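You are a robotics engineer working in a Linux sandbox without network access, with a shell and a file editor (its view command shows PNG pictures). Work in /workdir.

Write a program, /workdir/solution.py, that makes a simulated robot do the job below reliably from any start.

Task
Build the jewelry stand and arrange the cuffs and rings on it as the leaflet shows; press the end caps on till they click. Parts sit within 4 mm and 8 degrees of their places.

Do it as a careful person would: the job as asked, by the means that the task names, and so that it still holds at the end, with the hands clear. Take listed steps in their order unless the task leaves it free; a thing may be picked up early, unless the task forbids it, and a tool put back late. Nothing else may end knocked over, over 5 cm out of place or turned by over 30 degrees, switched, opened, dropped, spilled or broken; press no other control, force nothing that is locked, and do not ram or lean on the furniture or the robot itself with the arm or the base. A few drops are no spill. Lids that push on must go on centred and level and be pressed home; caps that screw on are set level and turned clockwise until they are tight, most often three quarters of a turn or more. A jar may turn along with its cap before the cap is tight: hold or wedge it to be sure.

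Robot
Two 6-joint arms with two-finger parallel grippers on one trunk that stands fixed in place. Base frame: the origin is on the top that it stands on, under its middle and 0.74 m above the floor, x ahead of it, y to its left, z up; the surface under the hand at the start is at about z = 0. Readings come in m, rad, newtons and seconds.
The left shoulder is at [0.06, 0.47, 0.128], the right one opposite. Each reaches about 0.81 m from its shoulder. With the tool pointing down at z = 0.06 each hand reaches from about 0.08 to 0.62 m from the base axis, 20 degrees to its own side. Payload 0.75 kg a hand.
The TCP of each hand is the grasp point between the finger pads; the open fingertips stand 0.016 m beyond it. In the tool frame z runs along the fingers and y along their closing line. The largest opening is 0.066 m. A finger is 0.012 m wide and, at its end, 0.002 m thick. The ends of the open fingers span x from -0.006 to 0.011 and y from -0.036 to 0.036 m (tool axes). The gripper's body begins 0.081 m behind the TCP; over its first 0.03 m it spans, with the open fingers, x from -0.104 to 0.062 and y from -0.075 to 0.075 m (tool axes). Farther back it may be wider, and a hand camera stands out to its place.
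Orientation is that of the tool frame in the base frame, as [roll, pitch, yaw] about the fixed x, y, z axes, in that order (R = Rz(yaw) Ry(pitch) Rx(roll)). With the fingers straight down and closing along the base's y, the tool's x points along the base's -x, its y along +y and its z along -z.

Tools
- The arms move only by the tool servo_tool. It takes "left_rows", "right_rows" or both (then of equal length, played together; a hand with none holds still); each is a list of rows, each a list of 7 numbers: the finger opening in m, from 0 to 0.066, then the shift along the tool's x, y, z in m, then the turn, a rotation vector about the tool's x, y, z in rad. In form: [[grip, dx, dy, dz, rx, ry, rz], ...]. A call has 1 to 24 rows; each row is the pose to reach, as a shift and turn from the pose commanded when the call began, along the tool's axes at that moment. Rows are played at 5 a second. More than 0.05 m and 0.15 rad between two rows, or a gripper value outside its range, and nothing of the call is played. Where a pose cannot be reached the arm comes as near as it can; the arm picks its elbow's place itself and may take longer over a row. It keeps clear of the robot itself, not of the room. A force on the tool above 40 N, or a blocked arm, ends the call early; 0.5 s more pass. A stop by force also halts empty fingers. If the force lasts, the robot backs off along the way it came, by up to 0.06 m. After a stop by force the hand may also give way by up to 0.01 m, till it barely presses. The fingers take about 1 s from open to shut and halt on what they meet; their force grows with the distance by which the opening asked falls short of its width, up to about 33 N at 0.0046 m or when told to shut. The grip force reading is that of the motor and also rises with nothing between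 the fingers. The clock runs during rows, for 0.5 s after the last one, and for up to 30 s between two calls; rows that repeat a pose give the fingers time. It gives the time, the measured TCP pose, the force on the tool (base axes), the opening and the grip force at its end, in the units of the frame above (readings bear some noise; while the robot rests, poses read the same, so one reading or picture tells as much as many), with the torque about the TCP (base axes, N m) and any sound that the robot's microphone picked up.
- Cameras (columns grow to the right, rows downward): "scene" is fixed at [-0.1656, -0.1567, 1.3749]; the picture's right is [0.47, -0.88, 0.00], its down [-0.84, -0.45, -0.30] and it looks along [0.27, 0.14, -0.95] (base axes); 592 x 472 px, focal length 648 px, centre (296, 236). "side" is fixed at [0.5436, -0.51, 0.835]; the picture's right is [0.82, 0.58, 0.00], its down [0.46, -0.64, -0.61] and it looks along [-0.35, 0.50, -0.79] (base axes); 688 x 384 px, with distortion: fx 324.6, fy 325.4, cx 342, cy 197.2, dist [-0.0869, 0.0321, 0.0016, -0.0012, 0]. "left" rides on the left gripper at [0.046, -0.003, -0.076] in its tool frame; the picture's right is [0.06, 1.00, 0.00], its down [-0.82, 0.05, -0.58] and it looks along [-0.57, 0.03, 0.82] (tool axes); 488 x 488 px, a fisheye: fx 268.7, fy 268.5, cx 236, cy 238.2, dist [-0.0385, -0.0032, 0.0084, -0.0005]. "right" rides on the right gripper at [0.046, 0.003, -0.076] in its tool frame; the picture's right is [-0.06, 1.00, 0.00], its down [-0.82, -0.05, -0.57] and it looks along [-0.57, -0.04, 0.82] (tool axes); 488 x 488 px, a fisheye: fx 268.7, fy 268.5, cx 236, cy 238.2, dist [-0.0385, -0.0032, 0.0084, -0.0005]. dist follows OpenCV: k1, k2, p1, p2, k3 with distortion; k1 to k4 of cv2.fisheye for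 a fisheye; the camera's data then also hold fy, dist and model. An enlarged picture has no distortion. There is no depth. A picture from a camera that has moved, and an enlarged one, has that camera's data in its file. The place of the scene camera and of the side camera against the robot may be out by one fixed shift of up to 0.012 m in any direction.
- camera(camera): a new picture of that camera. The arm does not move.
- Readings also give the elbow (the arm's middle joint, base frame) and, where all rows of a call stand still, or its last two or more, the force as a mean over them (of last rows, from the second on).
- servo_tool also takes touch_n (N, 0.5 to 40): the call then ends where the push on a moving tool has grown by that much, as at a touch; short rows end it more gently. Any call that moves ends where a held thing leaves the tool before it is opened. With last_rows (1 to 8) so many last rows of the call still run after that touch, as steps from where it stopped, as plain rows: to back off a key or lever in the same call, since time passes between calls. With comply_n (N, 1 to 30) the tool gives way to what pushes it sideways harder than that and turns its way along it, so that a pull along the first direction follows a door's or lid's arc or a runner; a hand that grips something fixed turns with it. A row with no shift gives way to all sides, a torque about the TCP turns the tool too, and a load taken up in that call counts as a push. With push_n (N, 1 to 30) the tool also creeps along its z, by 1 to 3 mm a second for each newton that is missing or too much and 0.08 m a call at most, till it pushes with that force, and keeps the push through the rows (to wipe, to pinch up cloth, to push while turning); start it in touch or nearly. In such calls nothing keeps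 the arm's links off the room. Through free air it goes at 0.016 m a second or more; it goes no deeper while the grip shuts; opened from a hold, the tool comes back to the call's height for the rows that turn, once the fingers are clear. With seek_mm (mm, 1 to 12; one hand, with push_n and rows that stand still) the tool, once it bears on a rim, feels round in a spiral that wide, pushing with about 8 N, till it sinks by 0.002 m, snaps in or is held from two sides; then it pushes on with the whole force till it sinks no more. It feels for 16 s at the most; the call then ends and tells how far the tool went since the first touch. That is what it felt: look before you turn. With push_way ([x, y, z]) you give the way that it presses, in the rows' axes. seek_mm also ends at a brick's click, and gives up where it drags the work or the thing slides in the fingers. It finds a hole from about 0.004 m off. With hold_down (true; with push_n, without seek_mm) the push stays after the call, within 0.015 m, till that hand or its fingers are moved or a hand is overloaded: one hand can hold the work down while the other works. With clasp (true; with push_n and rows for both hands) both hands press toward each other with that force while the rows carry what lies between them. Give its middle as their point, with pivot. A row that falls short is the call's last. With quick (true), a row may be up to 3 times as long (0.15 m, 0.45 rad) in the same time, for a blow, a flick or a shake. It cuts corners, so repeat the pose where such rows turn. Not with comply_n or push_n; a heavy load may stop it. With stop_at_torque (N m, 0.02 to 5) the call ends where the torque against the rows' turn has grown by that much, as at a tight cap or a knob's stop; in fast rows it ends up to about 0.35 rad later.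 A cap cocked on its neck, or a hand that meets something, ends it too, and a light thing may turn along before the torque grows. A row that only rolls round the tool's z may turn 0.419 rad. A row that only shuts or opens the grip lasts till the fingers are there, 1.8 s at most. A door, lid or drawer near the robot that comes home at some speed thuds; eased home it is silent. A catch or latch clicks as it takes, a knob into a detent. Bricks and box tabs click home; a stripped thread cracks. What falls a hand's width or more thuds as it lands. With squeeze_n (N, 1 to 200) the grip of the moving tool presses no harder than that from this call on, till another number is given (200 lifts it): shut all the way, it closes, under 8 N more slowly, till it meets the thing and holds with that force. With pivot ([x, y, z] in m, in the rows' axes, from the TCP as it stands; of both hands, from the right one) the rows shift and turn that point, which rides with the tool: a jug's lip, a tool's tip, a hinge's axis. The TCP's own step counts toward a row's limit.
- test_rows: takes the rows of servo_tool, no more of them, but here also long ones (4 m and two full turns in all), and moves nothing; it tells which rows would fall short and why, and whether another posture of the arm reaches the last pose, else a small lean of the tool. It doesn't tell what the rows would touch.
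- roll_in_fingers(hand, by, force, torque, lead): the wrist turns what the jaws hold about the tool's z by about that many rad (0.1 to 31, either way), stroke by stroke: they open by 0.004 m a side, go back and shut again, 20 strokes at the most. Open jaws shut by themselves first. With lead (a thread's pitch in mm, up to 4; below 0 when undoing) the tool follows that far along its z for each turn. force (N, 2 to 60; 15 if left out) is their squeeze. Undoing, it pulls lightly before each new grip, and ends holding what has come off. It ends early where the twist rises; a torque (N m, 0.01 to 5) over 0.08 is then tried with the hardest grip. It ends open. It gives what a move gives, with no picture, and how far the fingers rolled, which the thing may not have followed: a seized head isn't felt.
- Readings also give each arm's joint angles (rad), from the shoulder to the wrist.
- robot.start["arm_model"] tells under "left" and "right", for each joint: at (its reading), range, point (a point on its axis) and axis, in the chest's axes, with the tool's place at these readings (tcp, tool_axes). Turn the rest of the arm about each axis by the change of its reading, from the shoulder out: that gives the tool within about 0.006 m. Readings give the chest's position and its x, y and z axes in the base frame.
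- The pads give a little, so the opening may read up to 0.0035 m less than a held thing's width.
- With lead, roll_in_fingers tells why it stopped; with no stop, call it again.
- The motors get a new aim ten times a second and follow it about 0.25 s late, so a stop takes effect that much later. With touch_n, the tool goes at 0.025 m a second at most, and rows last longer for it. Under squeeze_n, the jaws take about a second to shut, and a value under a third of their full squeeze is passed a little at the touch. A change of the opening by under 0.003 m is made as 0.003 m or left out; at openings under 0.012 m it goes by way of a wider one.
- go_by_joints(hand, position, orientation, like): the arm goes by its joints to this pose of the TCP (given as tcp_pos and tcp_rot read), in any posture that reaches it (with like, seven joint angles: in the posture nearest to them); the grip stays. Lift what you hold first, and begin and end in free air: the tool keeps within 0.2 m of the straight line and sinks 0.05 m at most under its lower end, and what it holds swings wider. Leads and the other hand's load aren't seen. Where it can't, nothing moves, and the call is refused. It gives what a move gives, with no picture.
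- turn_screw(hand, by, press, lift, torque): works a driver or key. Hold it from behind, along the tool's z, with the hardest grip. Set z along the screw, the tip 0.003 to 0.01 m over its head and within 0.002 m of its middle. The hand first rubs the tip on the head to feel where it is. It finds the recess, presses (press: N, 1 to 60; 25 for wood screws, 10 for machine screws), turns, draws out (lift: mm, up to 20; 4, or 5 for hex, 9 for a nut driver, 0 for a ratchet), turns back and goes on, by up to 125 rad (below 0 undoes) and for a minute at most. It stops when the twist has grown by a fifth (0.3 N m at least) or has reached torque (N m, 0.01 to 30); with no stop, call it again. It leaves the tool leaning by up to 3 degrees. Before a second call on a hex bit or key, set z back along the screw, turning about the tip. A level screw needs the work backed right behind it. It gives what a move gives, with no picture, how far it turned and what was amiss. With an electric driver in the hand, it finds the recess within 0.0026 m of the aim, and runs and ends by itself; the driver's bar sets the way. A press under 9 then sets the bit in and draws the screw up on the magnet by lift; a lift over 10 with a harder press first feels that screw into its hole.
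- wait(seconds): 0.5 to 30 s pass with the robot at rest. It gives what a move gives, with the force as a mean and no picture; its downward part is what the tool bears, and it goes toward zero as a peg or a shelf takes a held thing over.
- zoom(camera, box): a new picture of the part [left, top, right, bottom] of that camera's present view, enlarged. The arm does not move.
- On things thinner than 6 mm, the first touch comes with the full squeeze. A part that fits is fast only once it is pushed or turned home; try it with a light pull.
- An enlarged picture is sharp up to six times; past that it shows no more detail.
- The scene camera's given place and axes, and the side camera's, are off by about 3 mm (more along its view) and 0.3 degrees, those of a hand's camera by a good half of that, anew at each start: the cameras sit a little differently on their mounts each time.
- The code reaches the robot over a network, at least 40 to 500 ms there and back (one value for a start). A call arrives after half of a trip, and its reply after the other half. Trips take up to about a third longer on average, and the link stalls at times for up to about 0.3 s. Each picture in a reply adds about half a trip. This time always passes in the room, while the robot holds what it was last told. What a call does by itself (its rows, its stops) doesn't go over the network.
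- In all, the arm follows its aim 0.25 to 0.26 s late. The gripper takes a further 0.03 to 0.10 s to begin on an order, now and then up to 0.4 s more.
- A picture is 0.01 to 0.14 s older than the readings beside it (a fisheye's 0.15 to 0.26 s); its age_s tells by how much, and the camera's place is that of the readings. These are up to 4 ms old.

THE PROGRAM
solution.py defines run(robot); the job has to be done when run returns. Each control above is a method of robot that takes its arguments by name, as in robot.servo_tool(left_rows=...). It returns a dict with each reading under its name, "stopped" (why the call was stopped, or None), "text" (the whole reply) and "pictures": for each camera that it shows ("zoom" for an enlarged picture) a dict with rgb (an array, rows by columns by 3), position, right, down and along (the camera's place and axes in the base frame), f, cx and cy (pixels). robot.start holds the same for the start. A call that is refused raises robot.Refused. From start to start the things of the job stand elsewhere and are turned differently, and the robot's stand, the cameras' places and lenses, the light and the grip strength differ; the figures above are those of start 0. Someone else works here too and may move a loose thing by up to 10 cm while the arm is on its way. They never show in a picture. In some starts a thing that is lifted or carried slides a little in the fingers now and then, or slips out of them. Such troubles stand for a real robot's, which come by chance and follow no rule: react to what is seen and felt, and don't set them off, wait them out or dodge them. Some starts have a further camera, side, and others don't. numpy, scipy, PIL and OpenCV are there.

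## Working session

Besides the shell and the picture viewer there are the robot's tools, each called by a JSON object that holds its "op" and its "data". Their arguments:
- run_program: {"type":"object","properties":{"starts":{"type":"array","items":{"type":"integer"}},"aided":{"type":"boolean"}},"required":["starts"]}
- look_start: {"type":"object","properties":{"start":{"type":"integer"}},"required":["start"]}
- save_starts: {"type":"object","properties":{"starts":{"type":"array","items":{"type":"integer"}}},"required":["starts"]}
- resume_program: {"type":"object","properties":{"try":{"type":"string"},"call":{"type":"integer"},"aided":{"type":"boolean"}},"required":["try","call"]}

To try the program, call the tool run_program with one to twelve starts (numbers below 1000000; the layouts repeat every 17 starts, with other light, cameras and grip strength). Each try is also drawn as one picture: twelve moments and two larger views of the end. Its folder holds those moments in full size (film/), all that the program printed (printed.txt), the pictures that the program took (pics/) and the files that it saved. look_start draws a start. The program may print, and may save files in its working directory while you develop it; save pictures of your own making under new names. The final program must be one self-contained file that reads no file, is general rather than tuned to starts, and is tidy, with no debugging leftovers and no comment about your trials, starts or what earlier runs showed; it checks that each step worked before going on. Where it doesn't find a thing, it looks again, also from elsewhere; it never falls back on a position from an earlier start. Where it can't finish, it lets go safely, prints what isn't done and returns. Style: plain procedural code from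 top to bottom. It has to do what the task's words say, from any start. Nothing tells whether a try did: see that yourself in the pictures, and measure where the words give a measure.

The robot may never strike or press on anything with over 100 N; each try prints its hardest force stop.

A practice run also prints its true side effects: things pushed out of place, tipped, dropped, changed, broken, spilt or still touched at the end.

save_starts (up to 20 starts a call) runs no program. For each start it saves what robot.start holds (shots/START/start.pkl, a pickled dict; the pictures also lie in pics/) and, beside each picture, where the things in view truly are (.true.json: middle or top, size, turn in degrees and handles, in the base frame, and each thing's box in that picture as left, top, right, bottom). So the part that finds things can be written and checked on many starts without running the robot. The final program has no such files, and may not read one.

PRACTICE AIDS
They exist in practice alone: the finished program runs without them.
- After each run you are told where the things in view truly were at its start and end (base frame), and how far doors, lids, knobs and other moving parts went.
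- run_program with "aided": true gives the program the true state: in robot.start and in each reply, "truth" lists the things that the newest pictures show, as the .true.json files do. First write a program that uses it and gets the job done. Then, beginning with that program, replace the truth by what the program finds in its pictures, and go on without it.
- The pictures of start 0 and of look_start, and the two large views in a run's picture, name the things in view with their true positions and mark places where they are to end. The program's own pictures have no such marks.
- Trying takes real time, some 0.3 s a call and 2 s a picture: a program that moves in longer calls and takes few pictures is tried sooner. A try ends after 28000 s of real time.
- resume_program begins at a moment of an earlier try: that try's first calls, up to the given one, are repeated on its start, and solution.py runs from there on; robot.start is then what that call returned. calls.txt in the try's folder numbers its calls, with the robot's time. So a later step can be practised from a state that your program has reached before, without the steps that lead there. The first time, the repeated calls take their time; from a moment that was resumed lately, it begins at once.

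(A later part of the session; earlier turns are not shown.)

```bash
cd /workdir && cat src/c_vision.py src/d_arm.py
```

```text
# ----------------------------------------------------------------------------------------- vision

LYING = spread((1, 1, 0.4), (0.7, 0.7, 2.5))
LEVEL = spread((1, 1, 0.1), (0.2, 0.2, 2.5))
SEATED = spread((0.8, 0.8, 0.3), (0.6, 0.6, 2))
LOOSE = spread((3, 3, 2), 4)


def make_view(picture, T):
    """A picture prepared for measuring, taken by a camera at pose T."""
    rgb = picture["rgb"].astype(np.float32)
    view = dict(T=T, doubt=spread(0.2, 0.02), f=np.array([picture["f"], picture.get("fy", picture["f"])]), rgb=rgb,
                centre=np.array([picture["cx"], picture["cy"]]) - 0.5,
                fisheye=picture["dist"] if picture.get("model") == "fisheye" else None,
                tone=cv2.GaussianBlur(np.sqrt(rgb + 10), (0, 0), 0.7), free=np.zeros(rgb.shape[:2], np.uint8))
    view["free"][2:-2, 2:-2] = 1
    if view["fisheye"] is not None:
        rows, columns = np.indices(rgb.shape[:2])
        view["free"] &= np.hypot(columns - view["centre"][0], rows - view["centre"][1]) < 0.94 * picture["f"]
    view["level"] = mat_brightness(view)
    return view


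def camera_pose(picture):
    axes = np.column_stack([picture["right"], picture["down"], picture["along"]])
    return pose(picture["position"], Rotation.from_matrix(axes).as_matrix())


def project(view, points):
    d = (points - view["T"][:3, 3]) @ view["T"][:3, :3]
    if view["fisheye"] is None:
        return d[..., :2] / np.maximum(d[..., 2:], MM) * view["f"] + view["centre"]
    r = norm(d[..., :2], axis=-1, keepdims=True) + 1e-12
    angle = np.minimum(np.arctan2(r, d[..., 2:]), 1.5)
    angle = angle * np.polyval([*view["fisheye"][::-1], 1], angle ** 2)
    return d[..., :2] * angle / r * view["f"] + view["centre"]


def pixel_size(view, point):
    """Metres that a pixel spans at this point."""
    ray = point - view["T"][:3, 3]
    return (norm(ray) if view["fisheye"] is not None else ray @ view["T"][:3, 2]) / view["f"][0]


def sample(image, pixels, mode=cv2.INTER_LINEAR):
    grid = pixels.astype(np.float32).reshape(len(pixels), -1, 2)
    return cv2.remap(image, grid, None, mode).reshape(pixels.shape[:-1] + image.shape[2:])


def in_view(view, points):
    return sample(view["free"], project(view, points), cv2.INTER_NEAREST) > 0 if len(points) else np.zeros(0, bool)


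def cover(view, image, points, rim=1):
    """Clears the pixels that the convex hull of some points takes up."""
    corners = cv2.convexHull(np.clip(project(view, points), -9000, 9000).astype(np.int32))
    cv2.fillConvexPoly(image, corners, 0)
    cv2.polylines(image, [corners], True, 0, rim)


def edge_frames(view, points, along):
    """For bits of edge: their pixels, tangents and lengths, and how a shift moves each across itself."""
    pixels = project(view, points)
    slopes = np.stack([(project(view, points + 1e-5 * axis) - pixels) / 1e-5 for axis in np.eye(3)], 1)
    spans = (slopes * along[..., None]).sum(1)
    return pixels, unit(spans), norm(spans, axis=1), dot(slopes, (unit(spans)[:, ::-1] * [-1, 1])[:, None])


def contrast_across(view, pixels, tangents, reach):
    scan = pixels[:, None] + np.arange(-reach - 1, reach + 2)[:, None] * (tangents[:, ::-1] * [-1, 1])[:, None]
    tone = sum(sample(view["tone"], scan + shift * tangents[:, None]) for shift in (-1.5, 0, 1.5)) / 3
    free = sample(view["free"], scan, cv2.INTER_NEAREST)
    return norm(tone[:, 2:] - tone[:, :-2], axis=2) * free[:, 2:] * free[:, :-2]


def nearest_edges(contrast, expected, width):
    """For each profile, the offset of the best edge near the expected one, and its weight (0 to 1)."""
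    before, here, after = contrast[:, :-2], contrast[:, 1:-1], contrast[:, 2:]
    peak = (here > before) & (here >= after) & (before > 0) & (after > 0)
    offsets = np.arange(here.shape[1]) - here.shape[1] // 2
    offsets = offsets + peak * 0.5 * (before - after) / np.minimum(before - 2 * here + after, -1e-9)
    weights = peak * here ** 2 / (here ** 2 + 0.6) * np.exp(-0.5 * ((offsets - expected[:, None]) / width) ** 2)
    best = np.arange(len(here)), weights.argmax(1)
    return offsets[best], weights[best]


def fit(view, shape, guess, covariance, blockers=()):
    """Moves a shape from the guess till its edges lie on those of the picture.

    Gives the pose, its covariance, the share of its visible edges that were found (support), that share
    in the direction where it is least (weakest), and the length of the visible edges.
    """
    T, stiffness, reach = guess, inv(covariance), None
    while reach != 4:
        points, along, _ = outline(shape, T, view["T"][:3, 3], blockers)
        seen = in_view(view, points)
        if seen.sum() < 8:
            return dict(pose=guess, covariance=covariance, support=0.0, weakest=0.0, length=0.0)
        pixels, tangents, spans, slopes = edge_frames(view, points[seen], along[seen])
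        J = np.c_[slopes, np.cross(points[seen] - T[:3, 3], slopes)]
        spans = spans / np.maximum(np.maximum(1 - cdist(pixels, pixels) / 4, 0) @ np.minimum(spans, 4) / 4, 1)
        shares = np.minimum(spans, 6) / np.minimum(spans, 6).sum()
        reach = max(4, int(reach / 2.5)) if reach else int(np.clip(3 * np.sqrt(dot(J @ covariance, J) @ shares), 5, 60))
        contrast = contrast_across(view, pixels, tangents, reach)
        back, step = step_to(T, guess), np.zeros(6)
        if reach > 5:
            reward = cv2.GaussianBlur(contrast ** 2 / (contrast ** 2 + 1.5), (0, 1), reach / 14)
            cloud = inv(stiffness + J.T @ (J * shares[:, None]) * 9 / reach ** 2)
            for _ in range(7):
                trials = np.r_[[step], RANDOM.multivariate_normal(step, cloud, 500, method="cholesky")]
                offsets = np.clip(np.rint(trials @ J.T).astype(int) + reach, 0, 2 * reach)
                scores = 60 * reward[np.arange(len(J)), offsets] @ shares
                best = trials[np.argsort(dot((trials - back) @ stiffness, trials - back) / 2 - scores)[:20]]
                step, cloud = best[0], 0.3 * cloud + 0.9 * np.cov(best.T)
        trust = shares * min(300, spans.sum() / 2)
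        for width in (2.0, 1.5, 1.0, 1.0):
            offsets, weights = nearest_edges(contrast, J @ step, width)
            information = stiffness + J.T @ (J * (trust * weights)[:, None])
            step = np.linalg.solve(information, stiffness @ back + J.T @ (trust * weights * offsets))
        T = moved(T, step)
    sectors = shares * (tangents @ rot(2, np.arange(8) * np.pi / 8)[:, :2, 0].T).T ** 6
    return dict(pose=T, covariance=inv(information), support=weights @ shares,
                weakest=((sectors @ weights + 0.02 * weights @ shares) / (sectors.sum(1) + 0.02)).min(),
                length=spans.sum() * pixel_size(view, T[:3, 3]))


def onto_level(view, pixels, height):
    """Where the rays of pixels meet a level plane."""
    d = (np.asarray(pixels, float) - view["centre"]) / view["f"]
    if view["fisheye"] is not None:
        r = angle = norm(d, axis=-1, keepdims=True) + 1e-9
        for _ in range(4):
            angle = r / np.polyval([*view["fisheye"][::-1], 1], angle ** 2)
        d = d * np.tan(np.minimum(angle, 1.5)) / r
    rays = np.concatenate([d, np.ones_like(d[..., :1])], -1) @ view["T"][:3, :3].T
    return view["T"][:3, 3] + rays * (height - view["T"][2, 3]) / np.minimum(rays[..., 2:], -1e-6)


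def mat_brightness(view):
    """How bright the mat is, or would be, in this picture."""
    rows, columns = np.nonzero(view["free"][::12, ::12])
    places = onto_level(view, np.c_[columns, rows] * 12, 5 * MM)
    height = ground_height(places)
    ratios = view["rgb"][rows * 12, columns * 12].mean(1) / np.where(height > 0, 1, 2.3)
    near = (height < 10 * MM) & (places[:, 0] < 0.12) & (places[:, 0] > -0.4) & (np.abs(places[:, 1]) < 0.5)
    return np.median(ratios[near]) if near.sum() > 20 else 75.0


def likeness(rgb, colour, level):
    """How well each pixel matches a colour (0 to 1); level is the brightness of the mat."""
    path, width, (low, high) = COLOURS[colour]
    log = np.log(rgb + 12)
    hue = np.stack([log[..., 0] - log[..., 1], (log[..., 0] + log[..., 1]) / 2 - log[..., 2]], -1)
    squares = []
    for a, b in zip(np.float32(path[:-1]), np.float32(path[1:])):
        share = np.clip((hue - a) @ (b - a) / ((b - a) @ (b - a)), 0, 1)
        squares.append(((hue - a - share[..., None] * (b - a)) ** 2).sum(-1))
    bright = rgb.mean(-1) / level + 0.01
    off = np.log(np.clip(bright, low, high) / bright) / 0.2
    match = np.exp(-0.5 * (np.min(squares, 0) / width ** 2 + off ** 2))
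    return np.maximum(match, 0.6 * (rgb[..., 1] > 240)) if colour in ("gold", "silver") else match


def edge_maps(tone):
    """For eight directions of the normal: how surely an edge runs there (0 to 1)."""
    gx, gy = cv2.Sobel(tone, -1, 1, 0) / 4, cv2.Sobel(tone, -1, 0, 1) / 4
    xx, xy, yy = dot(gx, gx), dot(gx, gy), dot(gy, gy)
    maps = []
    for angle in np.arange(8) * np.pi / 8:
        excess = np.maximum((xx - yy) * np.cos(2 * angle) + 2 * xy * np.sin(2 * angle), 0)
        maps.append(cv2.GaussianBlur(excess ** 2 / ((excess + 1.5) * (xx + yy + 0.01)), (0, 0), 1.0))
    return np.array(maps, np.float32)


def edge_bins(view, points, along):
    spans = project(view, points + along / 2) - project(view, points - along / 2)
    return np.rint(np.arctan2(spans[:, 0], -spans[:, 1]) * 8 / np.pi).astype(int) % 8, norm(spans, axis=1)


def skin_and_margin(view, shape, T, points, outward, blockers=()):
    """Pixels on the shape, and pixels just outside its silhouette."""
    eye, rim = view["T"][:3, 3], norm(outward, axis=1) > 0
    skin = apply(T, shape["skin"])
    skin = skin[(dot(shape["skin_normals"] @ T[:3, :3].T, unit(eye - skin)) > 0.2) & unhidden(skin, eye, blockers)]
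    rays = unit(points[rim] - eye)
    away = unit(outward[rim] - rays * dot(rays, outward[rim])[:, None])
    return project(view, skin), project(view, points[rim] + 2.5 * MM * away)


def sweep(view, part, centre, span):
    """Tries every way that the part can lie within span of a place; gives the best ways and poses."""
    shape, eye = part["shape"], view["T"][:3, 3]
    cell = max(0.7 * MM, shape["radius"] / 40)
    scale = max(1.0, cell / pixel_size(view, centre))
    slide = int(span / pixel_size(view, centre) / scale) + 1
    half = slide + int(1.5 * shape["radius"] / pixel_size(view, centre) / scale) + 6
    middle = project(view, centre)
    size = int(round(2 * half * scale))
    grid = middle + (np.indices((size, size)).transpose(2, 1, 0) + 0.5 - size / 2)
    rgb, free = [cv2.resize(sample(view[key], grid).astype(np.float32), (2 * half, 2 * half),
                            interpolation=cv2.INTER_AREA) for key in ("rgb", "free")]
    free = cv2.erode(free, np.ones((5, 5))) > 0.99
    maps = np.r_[edge_maps(np.sqrt(rgb + 10)), [likeness(rgb, part["colour"], view["level"])]] * free
    windows = np.lib.stride_tricks.sliding_window_view(maps.astype(np.float32), (2 * slide, 2 * slide), (1, 2))

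    def gather(layers, pixels):
        index = np.clip(np.rint((pixels - middle) / scale).astype(int) + half - slide, 0, 2 * (half - slide))
        return windows[layers, index[:, 1], index[:, 0]].mean(0) if len(index) else 0

    found = []
    for way, (R, turn, pitch) in enumerate(part["lies"]):
        for heading in np.arange(0, turn, pitch) * DEG:
            T = set_down(shape, pose(centre, rot(2, heading) @ R), ground_height(centre))
            T[:3, 3] = onto_level(view, middle, T[2, 3])
            points, along, outward = outline(shape, T, eye)
            bins, spans = edge_bins(view, points, along)
            weights = np.cumsum(spans * np.where(norm(outward, axis=1) > 0, 1, 0.5))
            pick = np.searchsorted(weights, (np.arange(70) + 0.5) / 70 * weights[-1])
            skin, margin = skin_and_margin(view, shape, T, points[pick], outward[pick])
            score = gather(bins[pick], project(view, points[pick]))
            score = score + 0.4 * gather(8, skin[:30]) - 0.25 * gather(8, margin[::2])
            row, column = np.unravel_index(score.argmax(), score.shape)
            T[:3, 3] = onto_level(view, middle + (np.array([column, row]) + 0.5 - slide) * scale, T[2, 3])
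            found.append((score.max(), way, T))
    found.sort(key=lambda entry: -entry[0])
    ways = [entry[1] for entry in found]
    return [(way, T) for rank, (score, way, T) in enumerate(found)
            if (rank < 2 or way not in ways[:rank]) and score > 0.75 * found[0][0]]


def refit(view, part, guess, slack, blockers):
    """A fit with its merit (how sure it is, 0 to 1) and its gain (how much of the picture it explains)."""
    shape = part["shape"]
    result = fit(view, shape, guess, slack + carried(view["doubt"], guess[:3, 3]), blockers)
    points, _, outward = outline(shape, result["pose"], view["T"][:3, 3], blockers)
    matches = []
    for pixels in skin_and_margin(view, shape, result["pose"], points, outward, blockers):
        pixels = pixels[sample(view["free"], pixels, cv2.INTER_NEAREST) > 0] if len(pixels) else pixels
        matches.append(likeness(sample(view["rgb"], pixels), part["colour"], view["level"]).mean()
                       if len(pixels) else 0.0)
    colour = 0.3 + 0.7 * matches[0] - 0.2 * matches[1]
    support = (result["support"] + result["weakest"]) / 2
    shown = in_view(view, points).sum() / max(len(points), 1)
    return dict(result, merit=support * colour * shown * result["length"] / (result["length"] + shape["radius"]),
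                gain=(support - 0.3) * np.sqrt(result["length"]) * colour)


def fits_lying(view, part, T, blockers):
    """Fits of a part that lies near T: one for each way in which it may rest on the steps of the ground."""
    shape, guesses, results = part["shape"], [], []
    heights = np.unique(ground_height(apply(T, shape["points"] * 1.2)))

    def resting(T, guess, inset):
        for _ in range(2):
            guess[:3, 3] = onto_level(view, project(view, T[:3, 3]), guess[2, 3])
            guess = settled(shape, guess, inset * MM) if inset else guess
        return guess

    for height, inset in [(height, inset) for inset in (0, 1, -2)[:2 * len(heights) - 1] for height in heights]:
        guess = resting(T, set_down(shape, T, height), inset)
        if all(np.abs(guess - other)[2] @ [1, 1, 1, 30] > 0.06 for other in guesses):
            guesses.append(guess)
            result = refit(view, part, guess, spread((2, 2, 0.4), (0.6, 0.6, 6)), blockers)
            if inset:
                result = refit(view, part, resting(result["pose"], result["pose"].copy(), inset), LYING, blockers)
            foot = apply(result["pose"], shape["points"])
            if inset or np.abs((foot[:, 2] - ground_height(foot, 3 * MM)).min()) < 3 * MM or len(heights) == 1:
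                results.append(result)
    return results


def unexplained_edges(view, known):
    """Edge strength all over the picture, without the fixture and the parts that are known."""
    tone = view["tone"]
    strength = dot(*[cv2.Sobel(tone, -1, 1, 0) / 4] * 2) + dot(*[cv2.Sobel(tone, -1, 0, 1) / 4] * 2)
< truncated lines 277-278 >
...ls = np.indices(strength[::4, ::4].shape).transpose(1, 2, 0)[..., ::-1] * 4
    places = onto_level(view, pixels, 15 * MM)
    rims = np.min([np.abs(distance((T, size * [1, 1, 9]), places)) for T, size in GROUND], 0) < 9 * MM
    weight = np.where(rims | (ground_height(places) > 20 * MM), 0.4, 1.0)
    strength *= cv2.resize(weight, strength.shape[::-1], interpolation=cv2.INTER_NEAREST)
    for part in known:
        cover(view, strength, apply(part["pose"], part["shape"]["points"] * 1.05), 5)
    return strength


def is_taken(part, T, others):
    """Whether another part lies at T."""
    points = apply(T, part["shape"]["points"][::5])
    return any((distance(obstacle, points) < 0.5 * MM).mean() > 0.2 for other in others for obstacle in hull(other))


def odds(part, T):
    """How readily a pose is believed: less where a find came to nothing, or where only a fall would leave it."""
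    letdowns = sum(norm(T[:3, 3] - place) < 10 * MM for place in part["ruled out"])
    upside_down = T[2, 2] < -0.7 and part["kind"] not in ("bar", "ring")
    return 0.7 ** (letdowns + (upside_down and not part["fallen"]))


def search(view, parts, least):
    """Looks all over a picture for the parts whose pose isn't known, and notes those of enough merit."""
    known = [part for part in parts if part["pose"] is not None]
    edges = unexplained_edges(view, known)
    small = cv2.resize(view["rgb"], None, fx=0.5, fy=0.5, interpolation=cv2.INTER_AREA)
    for part in [part for part in parts if part["pose"] is None]:
        radius, blockers = part["shape"]["radius"], blockers_of(known)
        results = [refit(view, part, T, SEATED, blockers) for T in part["pockets"] if not is_taken(part, T, known)]
        results = [dict(result, gain=2 * result["gain"]) for result in results]
        match = likeness(small, part["colour"], view["level"])
        evidence = match * cv2.resize(cv2.dilate(edges, np.ones((3, 3))), match.shape[::-1])
        size = radius / pixel_size(view, onto_level(view, np.array(edges.shape[::-1]) / 2, 0)) / 2
        evidence = cv2.GaussianBlur(evidence, (0, 0), 0.6 * size)
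        strongest = evidence.max()
        for _ in range(14):
            row, column = np.unravel_index(evidence.argmax(), evidence.shape)
            if evidence[row, column] <= strongest * (0.7 if any(r["merit"] > 0.45 for r in results) else 0.12):
                break
            cv2.circle(evidence, (int(column), int(row)), int(1.3 * size) + 1, 0, -1)
            centre = onto_level(view, [2 * column + 0.5, 2 * row + 0.5], 9 * MM + min(radius / 2, 20 * MM))
            for way, T in sweep(view, part, centre, 0.8 * radius + 3 * MM):
                for result in fits_lying(view, part, T, blockers):
                    belief = odds(part, result["pose"]) * (0.75 if ground_height(result["pose"][:3, 3]) > 20 * MM else 1)
                    if not is_taken(part, result["pose"], known):
                        results.append(dict(result, merit=result["merit"] * belief,
                                            gain=result["gain"] * belief * (0.85 if way else 1)))
        enough = max([least] + [0.7 * result["merit"] for result in results])
        results = [result for result in results if result["merit"] > enough]
        if results:
            best = max(results, key=lambda result: result["gain"])
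            part.update(pose=best["pose"], merit=best["merit"])
            known.append(part)
            cover(view, edges, apply(part["pose"], part["shape"]["points"] * 1.05), 5)


def stitch(whole, zooms, T):
    """One large view from enlarged pictures of the same fixed camera."""
    scale = np.median([zoom["f"] for zoom in zooms]) / whole["f"]
    base = cv2.resize(whole["rgb"].astype(np.float32), None, fx=scale, fy=scale, interpolation=cv2.INTER_LINEAR)
    total, weight = base * 1e-3, np.full(base.shape[:2], 1e-3, np.float32)
    for zoom in zooms:
        k = scale * whole["f"] / zoom["f"]
        shift = [scale * whole[c] - 0.5 - k * (zoom[c] - 0.5) for c in ("cx", "cy")]
        rows, columns = np.indices(zoom["rgb"].shape[:2])
        inset = np.minimum(np.minimum(rows, rows[::-1]), np.minimum(columns, columns[:, ::-1]))
        layers = np.dstack([zoom["rgb"], np.minimum(inset, 20)]).astype(np.float32)
        layers = cv2.warpAffine(layers, np.c_[k * np.eye(2), shift], base.shape[1::-1], flags=cv2.INTER_LINEAR)
        inner = layers[..., 3] > 10
        total += layers[..., :3] * layers[..., 3:] * (base[inner].mean(0) / layers[inner][:, :3].mean(0))
        weight += layers[..., 3]
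    x, y, width, height = cv2.boundingRect((weight > 0.5).astype(np.uint8))
    box = np.s_[y:y + height, x:x + width]
    return make_view(dict(rgb=np.minimum(total / weight[..., None], 255)[box], f=scale * whole["f"],
                          cx=scale * whole["cx"] - x, cy=scale * whole["cy"] - y), T)



# --------------------------------------------------------------------------------------- the arms

class Setback(Exception):
    """A step went wrong in a way that calls for a new look and a new try."""


SHOULDERS = dict(left=at(60, 470, 128), right=at(60, -470, 128))
TRUNK = [solid(0, 0, 15, (50, 15)), solid(-40, 0, 300, (28, 300), rot(1, -8 * DEG)),
         solid(60, 470, 60, (105, 60)), solid(60, -470, 60, (105, 60))]
READING_SIGNS = dict(left=np.array([-1, 1, 1, -1, 1, -1]), right=np.ones(6))
UPPER_ARM, FOREARM, HAND = np.array([0.05955, 0, 0.3]), 0.3, 0.1997
LOWEST, HIGHEST = np.array([-3.0, -1.7, 0.42, -3.0, 0.14, -3.0]), np.array([3.0, 1.19, 3.05, 3.0, 2.17, 3.0])
WIDE_OPEN = 66 * MM

# How a joint trails its command: by a sag and, against its way, by a band of friction. Both are
# given at no load (rad) and for each N m. STILL is the least change that a reading shows for sure.
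SAG = np.array([(0, -2.5, 0, 0, 2, 0), (0, -2.1, -3.2, -8, -8, 0)]) * 1e-3
BAND = np.array([(5.5, 4, 9, 2, 4, 5), (0, 1.1, 0, 0, 0, 0)]) * 1e-3
STILL = np.array([0.7, 0.7, 0.9, 2, 1.5, 3]) * 1e-3
STIFFNESS = np.array([43, 265, 227, 10, 37, 10])

# What parts the true tool from the one that is read: the shoulder's pose, the joints' zeros, their
# give under load, and a rest that holds only near one posture.
USUAL_LOAD = np.array([0, 6, 3.5, 0, 0, 0])
REST = spread(0.9, 0.2)
ERRORS = np.diag(np.r_[np.array([9, 9, 3, 5, 5, 8, 15, 15, 40, 45, 45, 45, 0.1, 2, 15, 20, 20, 10]) ** 2 * 1e-6,
                       np.diag(REST)])

# The hand in the tool's frame: the finger on the +y side when shut, and the body.
FINGER_SLICES = [lattice((back, front, 3 + (z < -5)), (inner, outer, 2), (z, z, 1))
                 for z, back, front, inner, outer in (
                     (15.35, -1.5, 8.2, 0, 2.3), (11, -3, 9, 0.4, 4.3), (5, -5.1, 10.2, 1, 7.2),
                     (-3, -7.9, 11.8, 1.8, 10.9), (-13, -11.4, 13.7, 2.8, 15.6), (-25, -15.5, 16.1, 4, 21.3),
                     (-40, -20.2, 19.6, 5.5, 26.2), (-60, -25, 26, 7.5, 27), (-75, -21, 21, 7.5, 30))]
FINGER = np.concatenate(FINGER_SLICES[:-1])
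FINGER_EDGES = [[(-2.2, 0.2, 13.45), (-19.8, 5.1, -35.3)], [(-0.1, 0, 15.35), (6.7, 0, 15.35)],
                [(8.5, 2.9, 13.85), (14.35, 15.15, -14.85)]]
BODY = np.r_[lattice((-22, 22, 3), (-75, 75, 9), (-111, -78, 2)), lattice((35, 62, 2), (-14, 14, 3), (-100, -66, 2)),
             lattice((-104, -45, 4), (-24, 24, 3), (-150, -81, 3)), lattice((-32, 32, 2), (-35, 35, 3), (-200, -130, 3))]
BALL = np.r_[np.eye(3), -np.eye(3)]
TIPS, TIP_CORNER = np.array([(3.3, 0, 15.35), (7.4, 0, 15.35)]) * MM


def chain(q):
    """The joints' axes, a point on each, and the tool's pose, in the shoulder's frame."""
    R, axes = np.eye(3), []
    for joint, axis in enumerate((2, 1, 1, 2, 1, 2)):
        R = R @ rot(axis, q[..., joint])
        axes.append(R[..., axis])
        if joint == 1:
            elbow = R @ UPPER_ARM
    wrist = elbow + FOREARM * axes[3]
    points = np.stack([0 * elbow, 0 * elbow, elbow, wrist, wrist, wrist], -2)
    return np.stack(axes, -2), points, pose(wrist + HAND * axes[5], R)


def arm_angles(outward, upward):
    """Shoulder and elbow angles that put the wrist at this place; NaN where it is out of reach."""
    length, offset = norm(UPPER_ARM), np.arctan2(UPPER_ARM[0], UPPER_ARM[2])
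    cosine = (outward ** 2 + upward ** 2 - length ** 2 - FOREARM ** 2) / (2 * length * FOREARM)
    bend = np.arccos(np.where(np.abs(cosine) < 1, cosine, np.nan))
    lean = np.arctan2(outward, upward) - np.arctan2(FOREARM * np.sin(bend), length + FOREARM * np.cos(bend))
    return lean - offset, bend + offset


def inverse(T):
    """Joint angles for a tool pose in the shoulder's frame."""
    wrist = T[..., :3, 3] - HAND * T[..., :3, 2]
    waist = np.arctan2(wrist[..., 1], wrist[..., 0])
    shoulder, elbow = arm_angles(np.hypot(wrist[..., 0], wrist[..., 1]), wrist[..., 2])
    R = np.swapaxes(rot(2, waist) @ rot(1, shoulder + elbow), -1, -2) @ T[..., :3, :3]
    return np.stack([waist, shoulder, elbow, np.arctan2(R[..., 1, 2], R[..., 0, 2]),
                     np.arccos(np.clip(R[..., 2, 2], -1, 1)), np.arctan2(R[..., 2, 1], -R[..., 2, 0])], -1)


def loads(q):
    """The torques of the arm's own weight."""
    axes, points, T = chain(q)
    elbow, wrist = points[..., 2, :], points[..., 3, :]
    masses = (0.8, elbow / 2, 2), (0.7, (elbow + wrist) / 2, 3), (0.8, wrist + T[..., :3, :3] @ [-0.01, 0, 0.08], 6)
    return sum(dot(axes, np.cross(centre[..., None, :] - points, -9.81 * mass * Z)) * (np.arange(6) < joints)
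               for mass, centre, joints in masses)


def true_tool(arm, q=None, errors=None):
    """Where the tool truly is at a reading of the joints."""
    q, e = arm["q"] if q is None else q, arm["errors"] if errors is None else errors
    q = q + e[..., 6:12] + e[..., 12:18] * (loads(q) - USUAL_LOAD)
    return moved(moved(arm["shoulder"], e[..., :6]) @ chain(q)[2], e[..., 18:])


def joints_for(arm, T):
    """The reading of the joints at which the tool truly is at T."""
    e = arm["errors"]
    q = inverse(inv(moved(arm["shoulder"], e[:6])) @ moved(T, -e[18:])) - e[6:12]
    return q - e[12:18] * (loads(q) - USUAL_LOAD)


def fingers(opening):
    finger = FINGER + Y * opening / 2
    return finger, finger * [1, -1, 1]


def links(arm, q):
    """Points round the top of the upper arm and the forearm."""
    q = q + arm["errors"][6:12]
    points = chain(q)[1]
    line = points[..., 2:3, :] + np.linspace(0, 1, 5)[:, None] * (points[..., 3:4, :] - points[..., 2:3, :])
    corner = rot(2, q[..., 0]) @ rot(1, q[..., 1]) @ (UPPER_ARM * Z)
    around = np.concatenate([corner[..., None, :], line], -2)[..., None, :] + 42 * MM * BALL
    return apply(moved(arm["shoulder"], arm["errors"][:6]), around.reshape(q.shape[:-1] + (6 * len(BALL), 3)))


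def note(arm, reply):
    """Keeps the readings of a reply."""
    hand = arm["hand"]
    T = pose(reply[hand + "_tcp_pos"], Rotation.from_euler("xyz", reply[hand + "_tcp_rot"]).as_matrix())
    arm.update(q=inverse(inv(SHOULDERS[hand]) @ T), opening=reply[hand + "_opening"],
               force=norm(reply[hand + "_contact_force"]))
    arm["clicked"] = arm.get("clicked") or any(sound in reply["text"] for sound in ("snap", "click"))
    return reply


def go_by_joints(arm, q):
    """Moves freely to a command of the joints; after it, the commanded pose is known for sure."""
    T = SHOULDERS[arm["hand"]] @ chain(q)[2]
    note(arm, arm["robot"].go_by_joints(hand=arm["hand"], position=T[:3, 3].tolist(),
                                        orientation=Rotation.from_matrix(T[:3, :3]).as_euler("xyz").tolist(),
                                        like=np.insert(q * READING_SIGNS[arm["hand"]], 2, 0).tolist()))
    arm.update(command=q, adrift=False)


def in_rows(corners, shift, turn):
    """Joint angles along a path of corners, so close that the tool keeps to these steps."""
    rows = []
    for a, b in zip(corners[:-1], corners[1:]):
        T = chain(np.linspace(a, b, 5))[2]
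        turns = Rotation.from_matrix(T[1:, :3, :3] @ np.swapaxes(T[:-1, :3, :3], 1, 2)).magnitude()
        count = 4 * max(norm(np.diff(T[:, :3, 3], axis=0), axis=1).max() / shift, turns.max() / turn)
        rows += list(np.linspace(a, b, int(count) + 2)[1:])
    return np.array(rows)


def play(arm, commands):
    """Sends joint commands as rows."""
    commands = in_rows([arm["command"], *commands], 46 * MM, 0.14)
    for batch in np.array_split(commands, 1 + (len(commands) - 1) // 24):
        steps = inv(chain(arm["command"])[2]) @ chain(batch)[2]
        rows = np.c_[np.full(len(batch), arm["grip"]), steps[:, :3, 3], Rotation.from_matrix(steps[:, :3, :3]).as_rotvec()]
        reply = note(arm, arm["robot"].servo_tool(**{arm["hand"] + "_rows": rows.tolist()}))
        arm["command"] = batch[-1]
        if reply["stopped"]:
            arm.update(command=arm["q"], adrift=True)
            raise Setback(f"the {arm['hand']} arm was stopped: {reply['stopped']}")


def set_grip(arm, opening):
    arm["grip"] = float(np.clip(opening, 0, WIDE_OPEN))
    play(arm, [arm["command"]] * 2)


def at_rest(arm, q):
    """The command that holds the joints at q, in the middle of their bands of friction."""
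    return q + SAG[0] + SAG[1] * loads(q) + arm["sag"]


def friction(arm, q):
    return (BAND[0] + BAND[1] * np.abs(loads(q))) * arm["band"]


def drive(arm, path, learn=True):
    """Runs through readings of the joints, one a row, and leads each joint by its sag and friction."""
    if not ((path > LOWEST - 0.03) & (path < HIGHEST + 0.03)).all():
        raise Setback("a pose is out of reach")
    ways = np.clip((path - np.r_[[arm["q"]] * 3, path][:-3]) / STILL, -1, 1)
    leading = at_rest(arm, path) + ways * friction(arm, path)
    play(arm, [*leading, leading[-1], at_rest(arm, path[-1])])
    miss = path[-1] - arm["q"]
    if learn and np.abs(miss).max() > 0.03:
        arm["adrift"] = True
    elif learn:
        arm["sag"] = arm["sag"] + 0.35 * miss
        arm["band"] = np.clip(arm["band"] + 0.2 * miss * ways[-1] / friction(arm, path[-1]), 0.4, 2.5)


def glide(arm, T, learn=True):
    """Moves the tool in a straight line, and eases off at the end."""
    now = true_tool(arm)
    step = step_to(now, T)
    count = int(max(norm(step[:3]) / (9 * MM), norm(step[3:]) / 0.05)) + 1
    path = joints_for(arm, moved(now, np.sin(np.linspace(0, np.pi / 2, count + 1))[1:, None] * step))
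    drive(arm, arm["q"] + (path - arm["q"] + np.pi) % (2 * np.pi) - np.pi, learn)


def align(arm, T, focus, across, upward):
    """Brings the tool to T, till a point that rides with it is within these distances of its place."""
    for _ in range(7):
        miss = apply(true_tool(arm), focus) - apply(T, focus)
        if norm(miss[:2]) < across and abs(miss[2]) < upward and norm(step_to(true_tool(arm), T)[3:]) < DEG:
            break
        glide(arm, T)
        if arm["force"] > 13 and norm(step_to(true_tool(arm), T)[:3]) > 3 * MM:
            raise Setback(f"the {arm['hand']} hand has met something")
```

```bash
cd /workdir && cat src/e_plan.py src/f_look.py
```

```text
# --------------------------------------------------------------------------------------- planning

HOVER, MARGIN = 22 * MM, 9 * MM


def obstacles_of(cell, but=None):
    return cell["fixed"] + [obstacle for part in cell["parts"] if part is not but and part["pose"] is not None
                            for obstacle in hull(part)]


def gaps(arm, q, T, opening, obstacles, load=np.zeros((0, 3))):
    """Least distances of postures from each obstacle; they count for less the farther from the tips."""
    hand = np.concatenate([*fingers(opening), BODY, load])
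    points = np.concatenate([apply(T, hand), links(arm, q)], -2)
    scales = np.r_[1 + np.maximum(TIPS[2] - hand[:, 2], 0) / (70 * MM), np.full(points.shape[-2] - len(hand), 4)]
    squares, result = dot(points, points), []
    for obstacle in obstacles:
        centre, distances = obstacle[0][:3, 3], np.full(points.shape[:-1], np.inf)
        near = squares - 2 * points @ centre + centre @ centre < (norm(obstacle[1]) + 50 * MM) ** 2
        distances[near] = distance(obstacle, points[near])
        result.append((distances / scales).min(-1))
    return np.stack(result, -1)


def strain(q):
    """Cost of a posture: it grows near the joints' limits and as the arm stretches."""
    room = np.nan_to_num(np.minimum(q - LOWEST, HIGHEST - q))
    cost = ((np.array([0.1, 0.1, 0.3, 0.1, 0.2, 0.15]) / np.maximum(room, 1e-6)) ** 2).sum(-1) + 0.1 * q[..., 3] ** 2
    return np.where(room.min(-1) > 0.08, cost, np.inf)


def lifted(q, height, pull=0.0):
    """The posture q with the tool at least at this height over the table, and drawn in by pull."""
    _, points, T = chain(q)
    upward = points[3, 2] + max(0, height - T[2, 3] - SHOULDERS["left"][2, 3])
    outward = min(norm(points[3, :2]) - pull, np.sqrt(max(0.58, norm(points[3])) ** 2 - upward ** 2))
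    shoulder, elbow = arm_angles(outward, upward)
    return np.r_[q[0], shoulder, elbow, q[3], np.clip(q[4] + q[1] + q[2] - shoulder - elbow, 0.25, 2.1), q[5]]


def travel(arm, goal):
    """Goes to a posture by the shortest route that keeps well clear of everything."""
    if arm["adrift"]:
        arm["sag"] = np.zeros(6)
        go_by_joints(arm, at_rest(arm, arm["q"]))
    part = arm["held"]
    load = apply(part["in hand"], part["shape"]["skin"]) if part else np.zeros((0, 3))
    obstacles, routes = [solid(0, 0, 0, (900, 900, 50))] + obstacles_of(arm["cell"], part), []
    for height in (0.0, 0.12, 0.16, 0.2, 0.25, 0.32):
        a, b = lifted(arm["q"], height), lifted(goal, height)
        for pull in (0, 0.07, 0.16):
            corners = np.array([arm["q"], a, lifted((a + b) / 2, height, pull), b, goal])
            if ((corners > LOWEST - 0.03) & (corners < HIGHEST + 0.03)).all():
                path = in_rows(corners, 26 * MM, 0.11)
                gap = gaps(arm, path, true_tool(arm, path), arm["opening"], obstacles, load)
                if gap[:, 1:].min() > 0:
                    routes.append((len(path) + (np.maximum(24 * MM - gap, 0) ** 2).sum() / (7 * MM) ** 2, path))
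    if not routes:
        raise Setback("no free route")
    path = np.r_[[arm["q"]], min(routes, key=lambda route: route[0])[1]]
    last = len(path) - 1
    times = np.unique(np.clip(np.r_[0.3, np.arange(0.8, last - 1), last - 0.9, last - 0.4, last - 0.1, last], 0.1, last))
    drive(arm, np.stack([np.interp(times, np.arange(last + 1), joint) for joint in path.T], 1))


def parking(arm):
    return inverse(pose((0.22, 0, 0.2), DOWN))


def park(arm):
    if np.abs(arm["q"] - parking(arm)).max() > 0.1:
        travel(arm, parking(arm))


def make_way(arm):
    for other in arm["cell"]["arms"]:
        if other is not arm:
            park(other)


def grasps_of(kind):
    """The ways to hold a kind of part: the tool's poses in the part's frame, the widths, and the costs."""
    grasps = []
    for axis, width, height, depths in kind["holds"]:
        for rank, depth in enumerate(depths):
            for pitch in np.arange(-180, 180, 10) * DEG:
                for half in HALF_TURN:
                    R = rot(2, np.pi / 2 * (axis == "x")) @ rot(1, pitch) @ DOWN @ half
                    grasps.append((pose(Z * height * MM - R @ (TIPS - Z * depth * MM), R), width * MM, 0.8 * rank))
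    return [np.array(column) for column in zip(*grasps)]


def clearing_height(part, T, tools):
    """How far tools must rise till their tips are above the part at T."""
    top = apply(T, part["shape"]["points"])[:, 2].max()
    return top + 5 * MM - (tools[..., 2, :3] @ TIPS + tools[..., 2, 3]) + 5 * MM * np.abs(tools[..., 2, 0])


def grasp_costs(arm, part, T, entry, wanted):
    """For each wanted grasp of the part at T: the cost of coming down to it, and the best tool pose."""
    poses, widths, _ = part["grasps"]
    tools = T @ pose(R=part["same"]) @ poses[:, None]
    tilts = np.arccos(np.clip(-tools[..., 2, 2], -1, 1))
    index = np.nonzero(wanted[:, None] & (tilts < 63 * DEG) & (np.abs(tools[..., 2, 1]) < 0.65))
    costs = np.full(tilts.shape, np.inf)
    if len(index[0]):
        heights = np.maximum(clearing_height(part, T, tools[index]), entry + 4 * MM) + HOVER
        stops = raised(tools[index][:, None], heights[:, None] * [0, 0.15, 0.4, 1])
        q = joints_for(arm, stops.reshape(-1, 4, 4)).reshape(-1, 4, 6)
        cost = (strain(q[:, 0]) + strain(q[:, 3])) / 2 + (tilts[index] / (40 * DEG)) ** 2 + 9 * tools[index][:, 2, 1] ** 2
        cost[np.abs(q[:, 0] - q[:, 3]).max(1) > 1] = np.inf
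        obstacles = obstacles_of(arm["cell"], part) + hull(part, T)
        for width in np.unique(widths):
            rows = np.flatnonzero((cost < 12) & (widths[index[0]] == width))
            for batch in np.array_split(rows, 1 + len(rows) // 200):
                gap = gaps(arm, q[batch], stops[batch], min(width + MARGIN, WIDE_OPEN), obstacles).min(1)
                cost[batch] += np.where(gap > 0.5 * MM, (1.6 * MM / gap) ** 2, np.inf).sum(-1)
        costs[index] = np.where(cost < 12, cost, np.inf)
    return costs.min(1), tools[np.arange(len(tools)), costs.argmin(1)]


def best_move(arm, part, taking, target):
    """The cheapest way for an arm to bring a part to a target, given the costs of taking it."""
    putting = grasp_costs(arm, part, target["pose"], target["entry"], np.isfinite(taking[0]))
    costs = taking[0] + putting[0] + part["grasps"][2]
    best = costs.argmin()
    return dict(cost=costs[best], arm=arm, part=part, target=target, take=taking[1][best], put=putting[1][best],
                width=part["grasps"][1][best])


def move_as_held(arm, targets):
    """The cheapest way to bring the held part to one of some targets, as it now sits in the fingers."""
    part = arm["held"]
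    held = dict(part, grasps=(inv(part["in hand"])[None], np.array([arm["opening"]]), np.zeros(1)))
    moves = [best_move(arm, held, (np.zeros(1), np.zeros((1, 4, 4))), target) for target in targets]
    return dict(min(moves, key=lambda move: move["cost"]), part=part)


def free_spots(cell, part):
    """Level places with room for the part, those that both arms reach best first."""
    spots = apply(cell["base"], lattice((130, 300, 18), (-250, 250, 51), (0, 0, 1)))
    spots[:, 2] = ground_height(spots) + 8 * MM
    walls = [(T, size * [1, 1, 20]) for T, size in GROUND] + obstacles_of(cell, part)[len(GROUND) + 1:]
    room = np.min([np.abs(distance(wall, spots)) for wall in walls], 0) - part["shape"]["radius"]
    costs = norm((spots - cell["base"][:3, 3] - [0.2, 0, 0])[:, :2], axis=1) + 4 * np.maximum(35 * MM - room, 0)
    chosen = []
    for spot in spots[np.argsort(costs)]:
        if len(chosen) < 3 and spot[2] < 20 * MM and all(norm(spot - other) > 60 * MM for other in chosen):
            chosen.append(spot)
    return chosen


def resting_places(cell, part):
    """Targets on the table where the part can be put down, in all the ways that it can lie."""
    for spot in free_spots(cell, part):
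        for R, turn, _ in sorted(part["lies"], key=lambda lie: -lie[0][2, 2]):
            for heading in np.arange(0, turn, 45) * DEG:
                T = set_down(part["shape"], pose(spot, rot(2, heading) @ R), ground_height(spot))
                yield dict(pose=T, entry=0.0, parents=[], seat=False)


def plan(cell, parts, seat):
    """The next move toward a seat: straight there if that is easy, else to a place where it gets easier."""
    arms, every = cell["arms"], np.ones(len(parts[0]["grasps"][0]), bool)
    takings = [(arm, part, grasp_costs(arm, part, part["pose"], 0, every)) for part in parts for arm in arms]
    best = min((best_move(*taking, seat) for taking in takings), key=lambda move: move["cost"])
    if best["cost"] > 10:
        _, part, _ = min(takings, key=lambda taking: taking[2][0].min())
        takings = [taking for taking in takings if taking[1] is part]
        puttings = [(arm, part, grasp_costs(arm, part, seat["pose"], seat["entry"], every)) for arm in arms]
        for target in resting_places(cell, part):
            move = min((best_move(*taking, target) for taking in takings), key=lambda move: move["cost"])
            if move["cost"] + 5 < best["cost"]:
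                onward = min(best_move(*putting, target)["cost"] for putting in puttings)
                move["cost"] += 2 + min(onward, 40 - 10 * nearest_alike(part, target["pose"], seat["pose"])[2, 2])
                best = min(best, move, key=lambda move: move["cost"])
            if best["cost"] < 13:
                break
    return best


def vantages(arm, point, range_):
    """Postures from which the hand's camera sees a point from about this far, all round the tool's axis."""
    outward = np.arctan2(*(point - arm["shoulder"][:3, 3])[1::-1])
    R = rot(2, outward) @ rot(1, -np.array([5, 20, 35])[:, None] * DEG) @ ROUND[::2] @ DOWN
    T = pose(point - R @ [-0.3 * range_, 0, range_], R).reshape(-1, 4, 4)
    q = joints_for(arm, T)
    q, T = q[strain(q) < 2], T[strain(q) < 2]
    q = q[gaps(arm, q, T, WIDE_OPEN, obstacles_of(arm["cell"])).min(1) > 20 * MM]
    return q[np.argsort(q[:, 5])]


# ---------------------------------------------------------------------------------------- looking

def keep_to_work_area(cell, view):
    """Leaves out what a view shows beyond the free part of the table, and the arms."""
    pixels = np.indices(view["free"][::8, ::8].shape).transpose(1, 2, 0)[..., ::-1] * 8 + 4
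    places = onto_level(view, pixels, 15 * MM)
    x, y, _ = np.moveaxis(apply(inv(cell["base"]), places), -1, 0)
    inside = (x > -0.06) & (places[..., 0] < 0.23) & (np.abs(y) < 0.58) & (np.hypot(x, y) > 0.05)
    inside &= np.hypot(x - 0.06, np.abs(y) - 0.47) > 0.125
    inside &= unhidden(places.reshape(-1, 3), view["T"][:3, 3], SCREENS[-1:]).reshape(inside.shape)
    rows, columns = view["free"].shape
    view["free"] &= np.kron(inside, np.ones((8, 8), bool))[:rows, :columns]
    if view["fisheye"] is None:
        for arm in cell["arms"]:
            cover(view, view["free"], links(arm, arm["q"]))
            cover(view, view["free"], apply(true_tool(arm), np.r_[BODY, FINGER]))


def place_robot(cell, base):
    """Notes where the robot stands, and with that all the obstacles that stay where they are."""
    cell["base"] = base
    for arm in cell["arms"]:
        arm["shoulder"] = base @ SHOULDERS[arm["hand"]]
    cell["fixed"] = [solid(0, 0, -100, (900, 900, 100)), *GROUND, (LEAFLET, np.array([12, 215, 175]) * MM), *WALLS]
    cell["fixed"] += [(base @ T, size) for T, size in TRUNK]


def locate_plate(cell):
    """Finds the plate in the scene camera's picture; that gives the places of camera and robot."""
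    picture = cell["robot"].camera(camera="scene")["pictures"]["scene"]
    view = make_view(picture, camera_pose(picture))
    maps, points = edge_maps(np.sqrt(view["rgb"] + 10)), FIXTURE["points"][::3]
    trials = []
    for yaw in (0, -4, 4, -8, 8):
        shifts = lattice((230, 470, 81), (-150, 150, 101), (0, 0, 1))
        T = at(350, 0, 0, yaw)
        bins, _ = edge_bins(view, apply(T, points), FIXTURE["along"][::3] @ T[:3, :3].T)
        pixels = project(view, points @ T[:3, :3].T + shifts[:, None])
        scores = sum(sample(maps[k], pixels[:, bins == k]).sum(1) for k in np.unique(bins))
        trials.append(fit(view, FIXTURE, pose(shifts[scores.argmax()], T[:3, :3]), spread((5, 5, 9), (0.4, 0.4, 2))))
    best = max(trials, key=lambda trial: trial["support"])
    if best["support"] < 0.3:
        raise Setback("the plate isn't in sight")
    T = best["pose"]
    cell["scene"] = inv(T) @ view["T"]
    place_robot(cell, inv(pose(T[:3, 3] * [1, 1, 0], rot(2, np.arctan2(T[1, 0], T[0, 0])))))


def scene_view(cell):
    """A sharp view of the work area from the scene camera."""
    robot = cell["robot"]
    whole = robot.camera(camera="scene")["pictures"]["scene"]
    view = make_view(whole, cell["scene"])
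    keep_to_work_area(cell, view)
    box = np.array(cv2.boundingRect(view["free"]), float)
    size = np.array(view["free"].shape[::-1]) * 0.75 * MM / pixel_size(view, np.zeros(3))
    counts = np.ceil((box[2:] - size) / (0.92 * size)).astype(int) + 1
    zooms = []
    for left in np.linspace(box[0], box[0] + box[2] - size[0], counts[0]):
        for top in np.linspace(box[1], box[1] + box[3] - size[1], counts[1]):
            if view["free"][int(top):int(top + size[1]), int(left):int(left + size[0])].mean() > 0.03:
                corners = [left, top, left + size[0], top + size[1]]
                zooms.append(robot.zoom(camera="scene", box=[float(c) for c in corners])["pictures"]["zoom"])
    view = stitch(whole, zooms, cell["scene"])
    result = fit(view, FIXTURE, np.eye(4), spread((1.5, 1.5, 4), 0.3), blockers_of(cell["parts"]))
    if result["support"] > 0.3:
        cell["scene"] = view["T"] = inv(result["pose"]) @ view["T"]
    keep_to_work_area(cell, view)
    return view


def forget(part):
    part.update(pose=None, seat=None)


def rule_out(part):
    """Forgets a part's pose, and notes that a find at this place came to nothing."""
    part["ruled out"].append(part["pose"][:3, 3])
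    forget(part)


def survey(cell):
    """Parks the arms, checks each loose part in the scene camera's picture, and looks for the others."""
    for arm in cell["arms"]:
        park(arm)
    view, parts = scene_view(cell), cell["parts"]
    for part in [part for part in parts if part["pose"] is not None and not part["seat"]]:
        result = refit(view, part, part["pose"], LYING, blockers_of(parts, part))
        if result["support"] < 0.35 and result["length"] > 2 * part["shape"]["radius"]:
            forget(part)
    search(view, parts, 0.22)
    cell["surveyed"] = True


def finger_edges(opening):
    return lines([[(x, side * (y + opening / 2 / MM), z) for x, y, z in path]
                  for path in FINGER_EDGES for side in (1, -1)], 2)


def hand_picture(arm):
    note(arm, arm["robot"].wait(seconds=0.5))
    return arm["robot"].camera(camera=arm["hand"])["pictures"][arm["hand"]]


def cover_hand(view, tool, opening):
    """Leaves out what the fingers and the gripper's body hide from the hand's camera."""
    for near, far in zip(FINGER_SLICES[:-1], FINGER_SLICES[1:]):
        for side in (1, -1):
            cover(view, view["free"], apply(tool, (np.r_[near, far] + Y * opening / 2) * [1, side, 1]), 5)
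    for y in range(-75, 75, 10):
        cover(view, view["free"], apply(tool, lattice((-22, 24, 2), (y, y + 10, 2), (-81, -69, 2))), 5)


def calibrate_mount(arm):
    """Finds the camera's true place on the hand from the fingers in its picture."""
    covariance = spread(1.7, 0.25)
    for opening in (WIDE_OPEN, 40 * MM, 18 * MM):
        set_grip(arm, opening)
        picture = hand_picture(arm)
        arm.setdefault("mount", inv(SHOULDERS[arm["hand"]] @ chain(arm["q"])[2]) @ camera_pose(picture))
        result = fit(make_view(picture, arm["mount"]), finger_edges(arm["opening"]), np.eye(4), covariance)
        if result["support"] > 0.5:
            arm["mount"], covariance = inv(result["pose"]) @ arm["mount"], result["covariance"] + spread(0.3, 0.03)
    arm["grip"] = WIDE_OPEN


def landmarks(view, centre, parts, blockers):
    """The visible edges of the fixture and of some parts, as one shape with its origin at centre."""
    eye = view["T"][:3, 3]
    edges = [outline(FIXTURE, np.eye(4), eye, blockers)]
    edges += [outline(part["shape"], part["pose"], eye, [other for other in blockers if other[1] is not part["pose"]])
              for part in parts if in_view(view, part["pose"][None, :3, 3])[0]]
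    points, along, _ = (np.concatenate(column) for column in zip(*edges))
    near = norm(points - eye, axis=1) < 0.45
    return dict(points=points[near] - centre, along=along[near])


def look(arm, but=None):
    """Takes a picture with the hand's camera, and learns from the landmarks in it where the hand truly is."""
    held, parts, picture = arm["held"], arm["cell"]["parts"], hand_picture(arm)
    keep = np.r_[np.ones(18), np.full(6, np.exp(-norm(arm["q"] - arm["last look"]) / 0.5))]
    errors = arm["errors"] * keep
    doubt = arm["doubt"] * np.outer(keep, keep) + ERRORS * (1 - keep ** 2) + 0.03 * ERRORS * (keep < 1)
    tool = true_tool(arm, errors=errors)
    H = np.array([step_to(tool, T) for T in true_tool(arm, errors=errors + 1e-5 * np.eye(24))]).T / 1e-5
    view = make_view(picture, tool @ arm["mount"])
    cover_hand(view, tool, arm["opening"])
    blockers = blockers_of(parts) + ([(held["shape"], tool @ held["in hand"])] if held else [])
    marks = landmarks(view, tool[:3, 3], [p for p in parts if p["pose"] is not None and p is not but], blockers)
    prior = H @ doubt @ H.T
    tries = 4 if np.trace(prior[3:, 3:]) > DEG ** 2 else 1
    result = max((fit(view, marks, pose(tool[:3, 3]), prior) for _ in range(tries)), key=lambda r: r["support"])
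    view["located"] = result["support"] > 0.4 and result["length"] > 0.1
    if view["located"]:
        seen = pose(tool[:3, 3]) @ inv(result["pose"]) @ tool
        gain = doubt @ H.T @ inv(prior)
        errors = errors + gain @ step_to(tool, seen)
        errors[18:] += step_to(true_tool(arm, errors=errors), seen)
        doubt = doubt - gain @ (prior - result["covariance"]) @ gain.T
        tool = seen
    arm.update({"errors": errors, "doubt": (doubt + doubt.T) / 2, "last look": arm["q"]})
    return dict(view, T=tool @ arm["mount"], tool=tool, doubt=carried(H @ doubt @ H.T, -tool[:3, 3]))


def calibrate(arm):
    """Looks at the plate from several sides, and at the arm's own side of the table."""
    calibrate_mount(arm)
    side = np.sign(SHOULDERS[arm["hand"]][1, 3])
    located = 0
    for x, y, share in ((-40, 60, 0.5), (-20, 20, 0.1), (-60, 0, 0.9), (-130, 260, 0.5), (-40, 100, 0.3), (0, 60, 0.7)):
        postures = vantages(arm, np.array([x, side * y, 20]) * MM, 0.19)
        if len(postures) and located < 4:
            travel(arm, postures[int(share * len(postures))])
            located += look(arm)["located"]
    park(arm)
    if located < 2:
        raise Setback(f"the {arm['hand']} hand's camera doesn't find the plate")


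def hunt(cell, is_found):
    """Looks for missing parts with the hands' cameras, all over the table, till is_found() says so."""
    for arm in cell["arms"]:
        side = np.sign(SHOULDERS[arm["hand"]][1, 3])
        for x, y in ((430, 330), (400, 140), (260, 300), (250, 80), (100, 220), (300, 480)):
            postures = vantages(arm, apply(cell["base"], np.array([x, side * y, 10]) * MM), 0.18)
            if len(postures) and not is_found():
                travel(arm, postures[strain(postures).argmin()])
                view = look(arm)
                keep_to_work_area(cell, view)
                search(view, cell["parts"], 0.33)
        park(arm)
```

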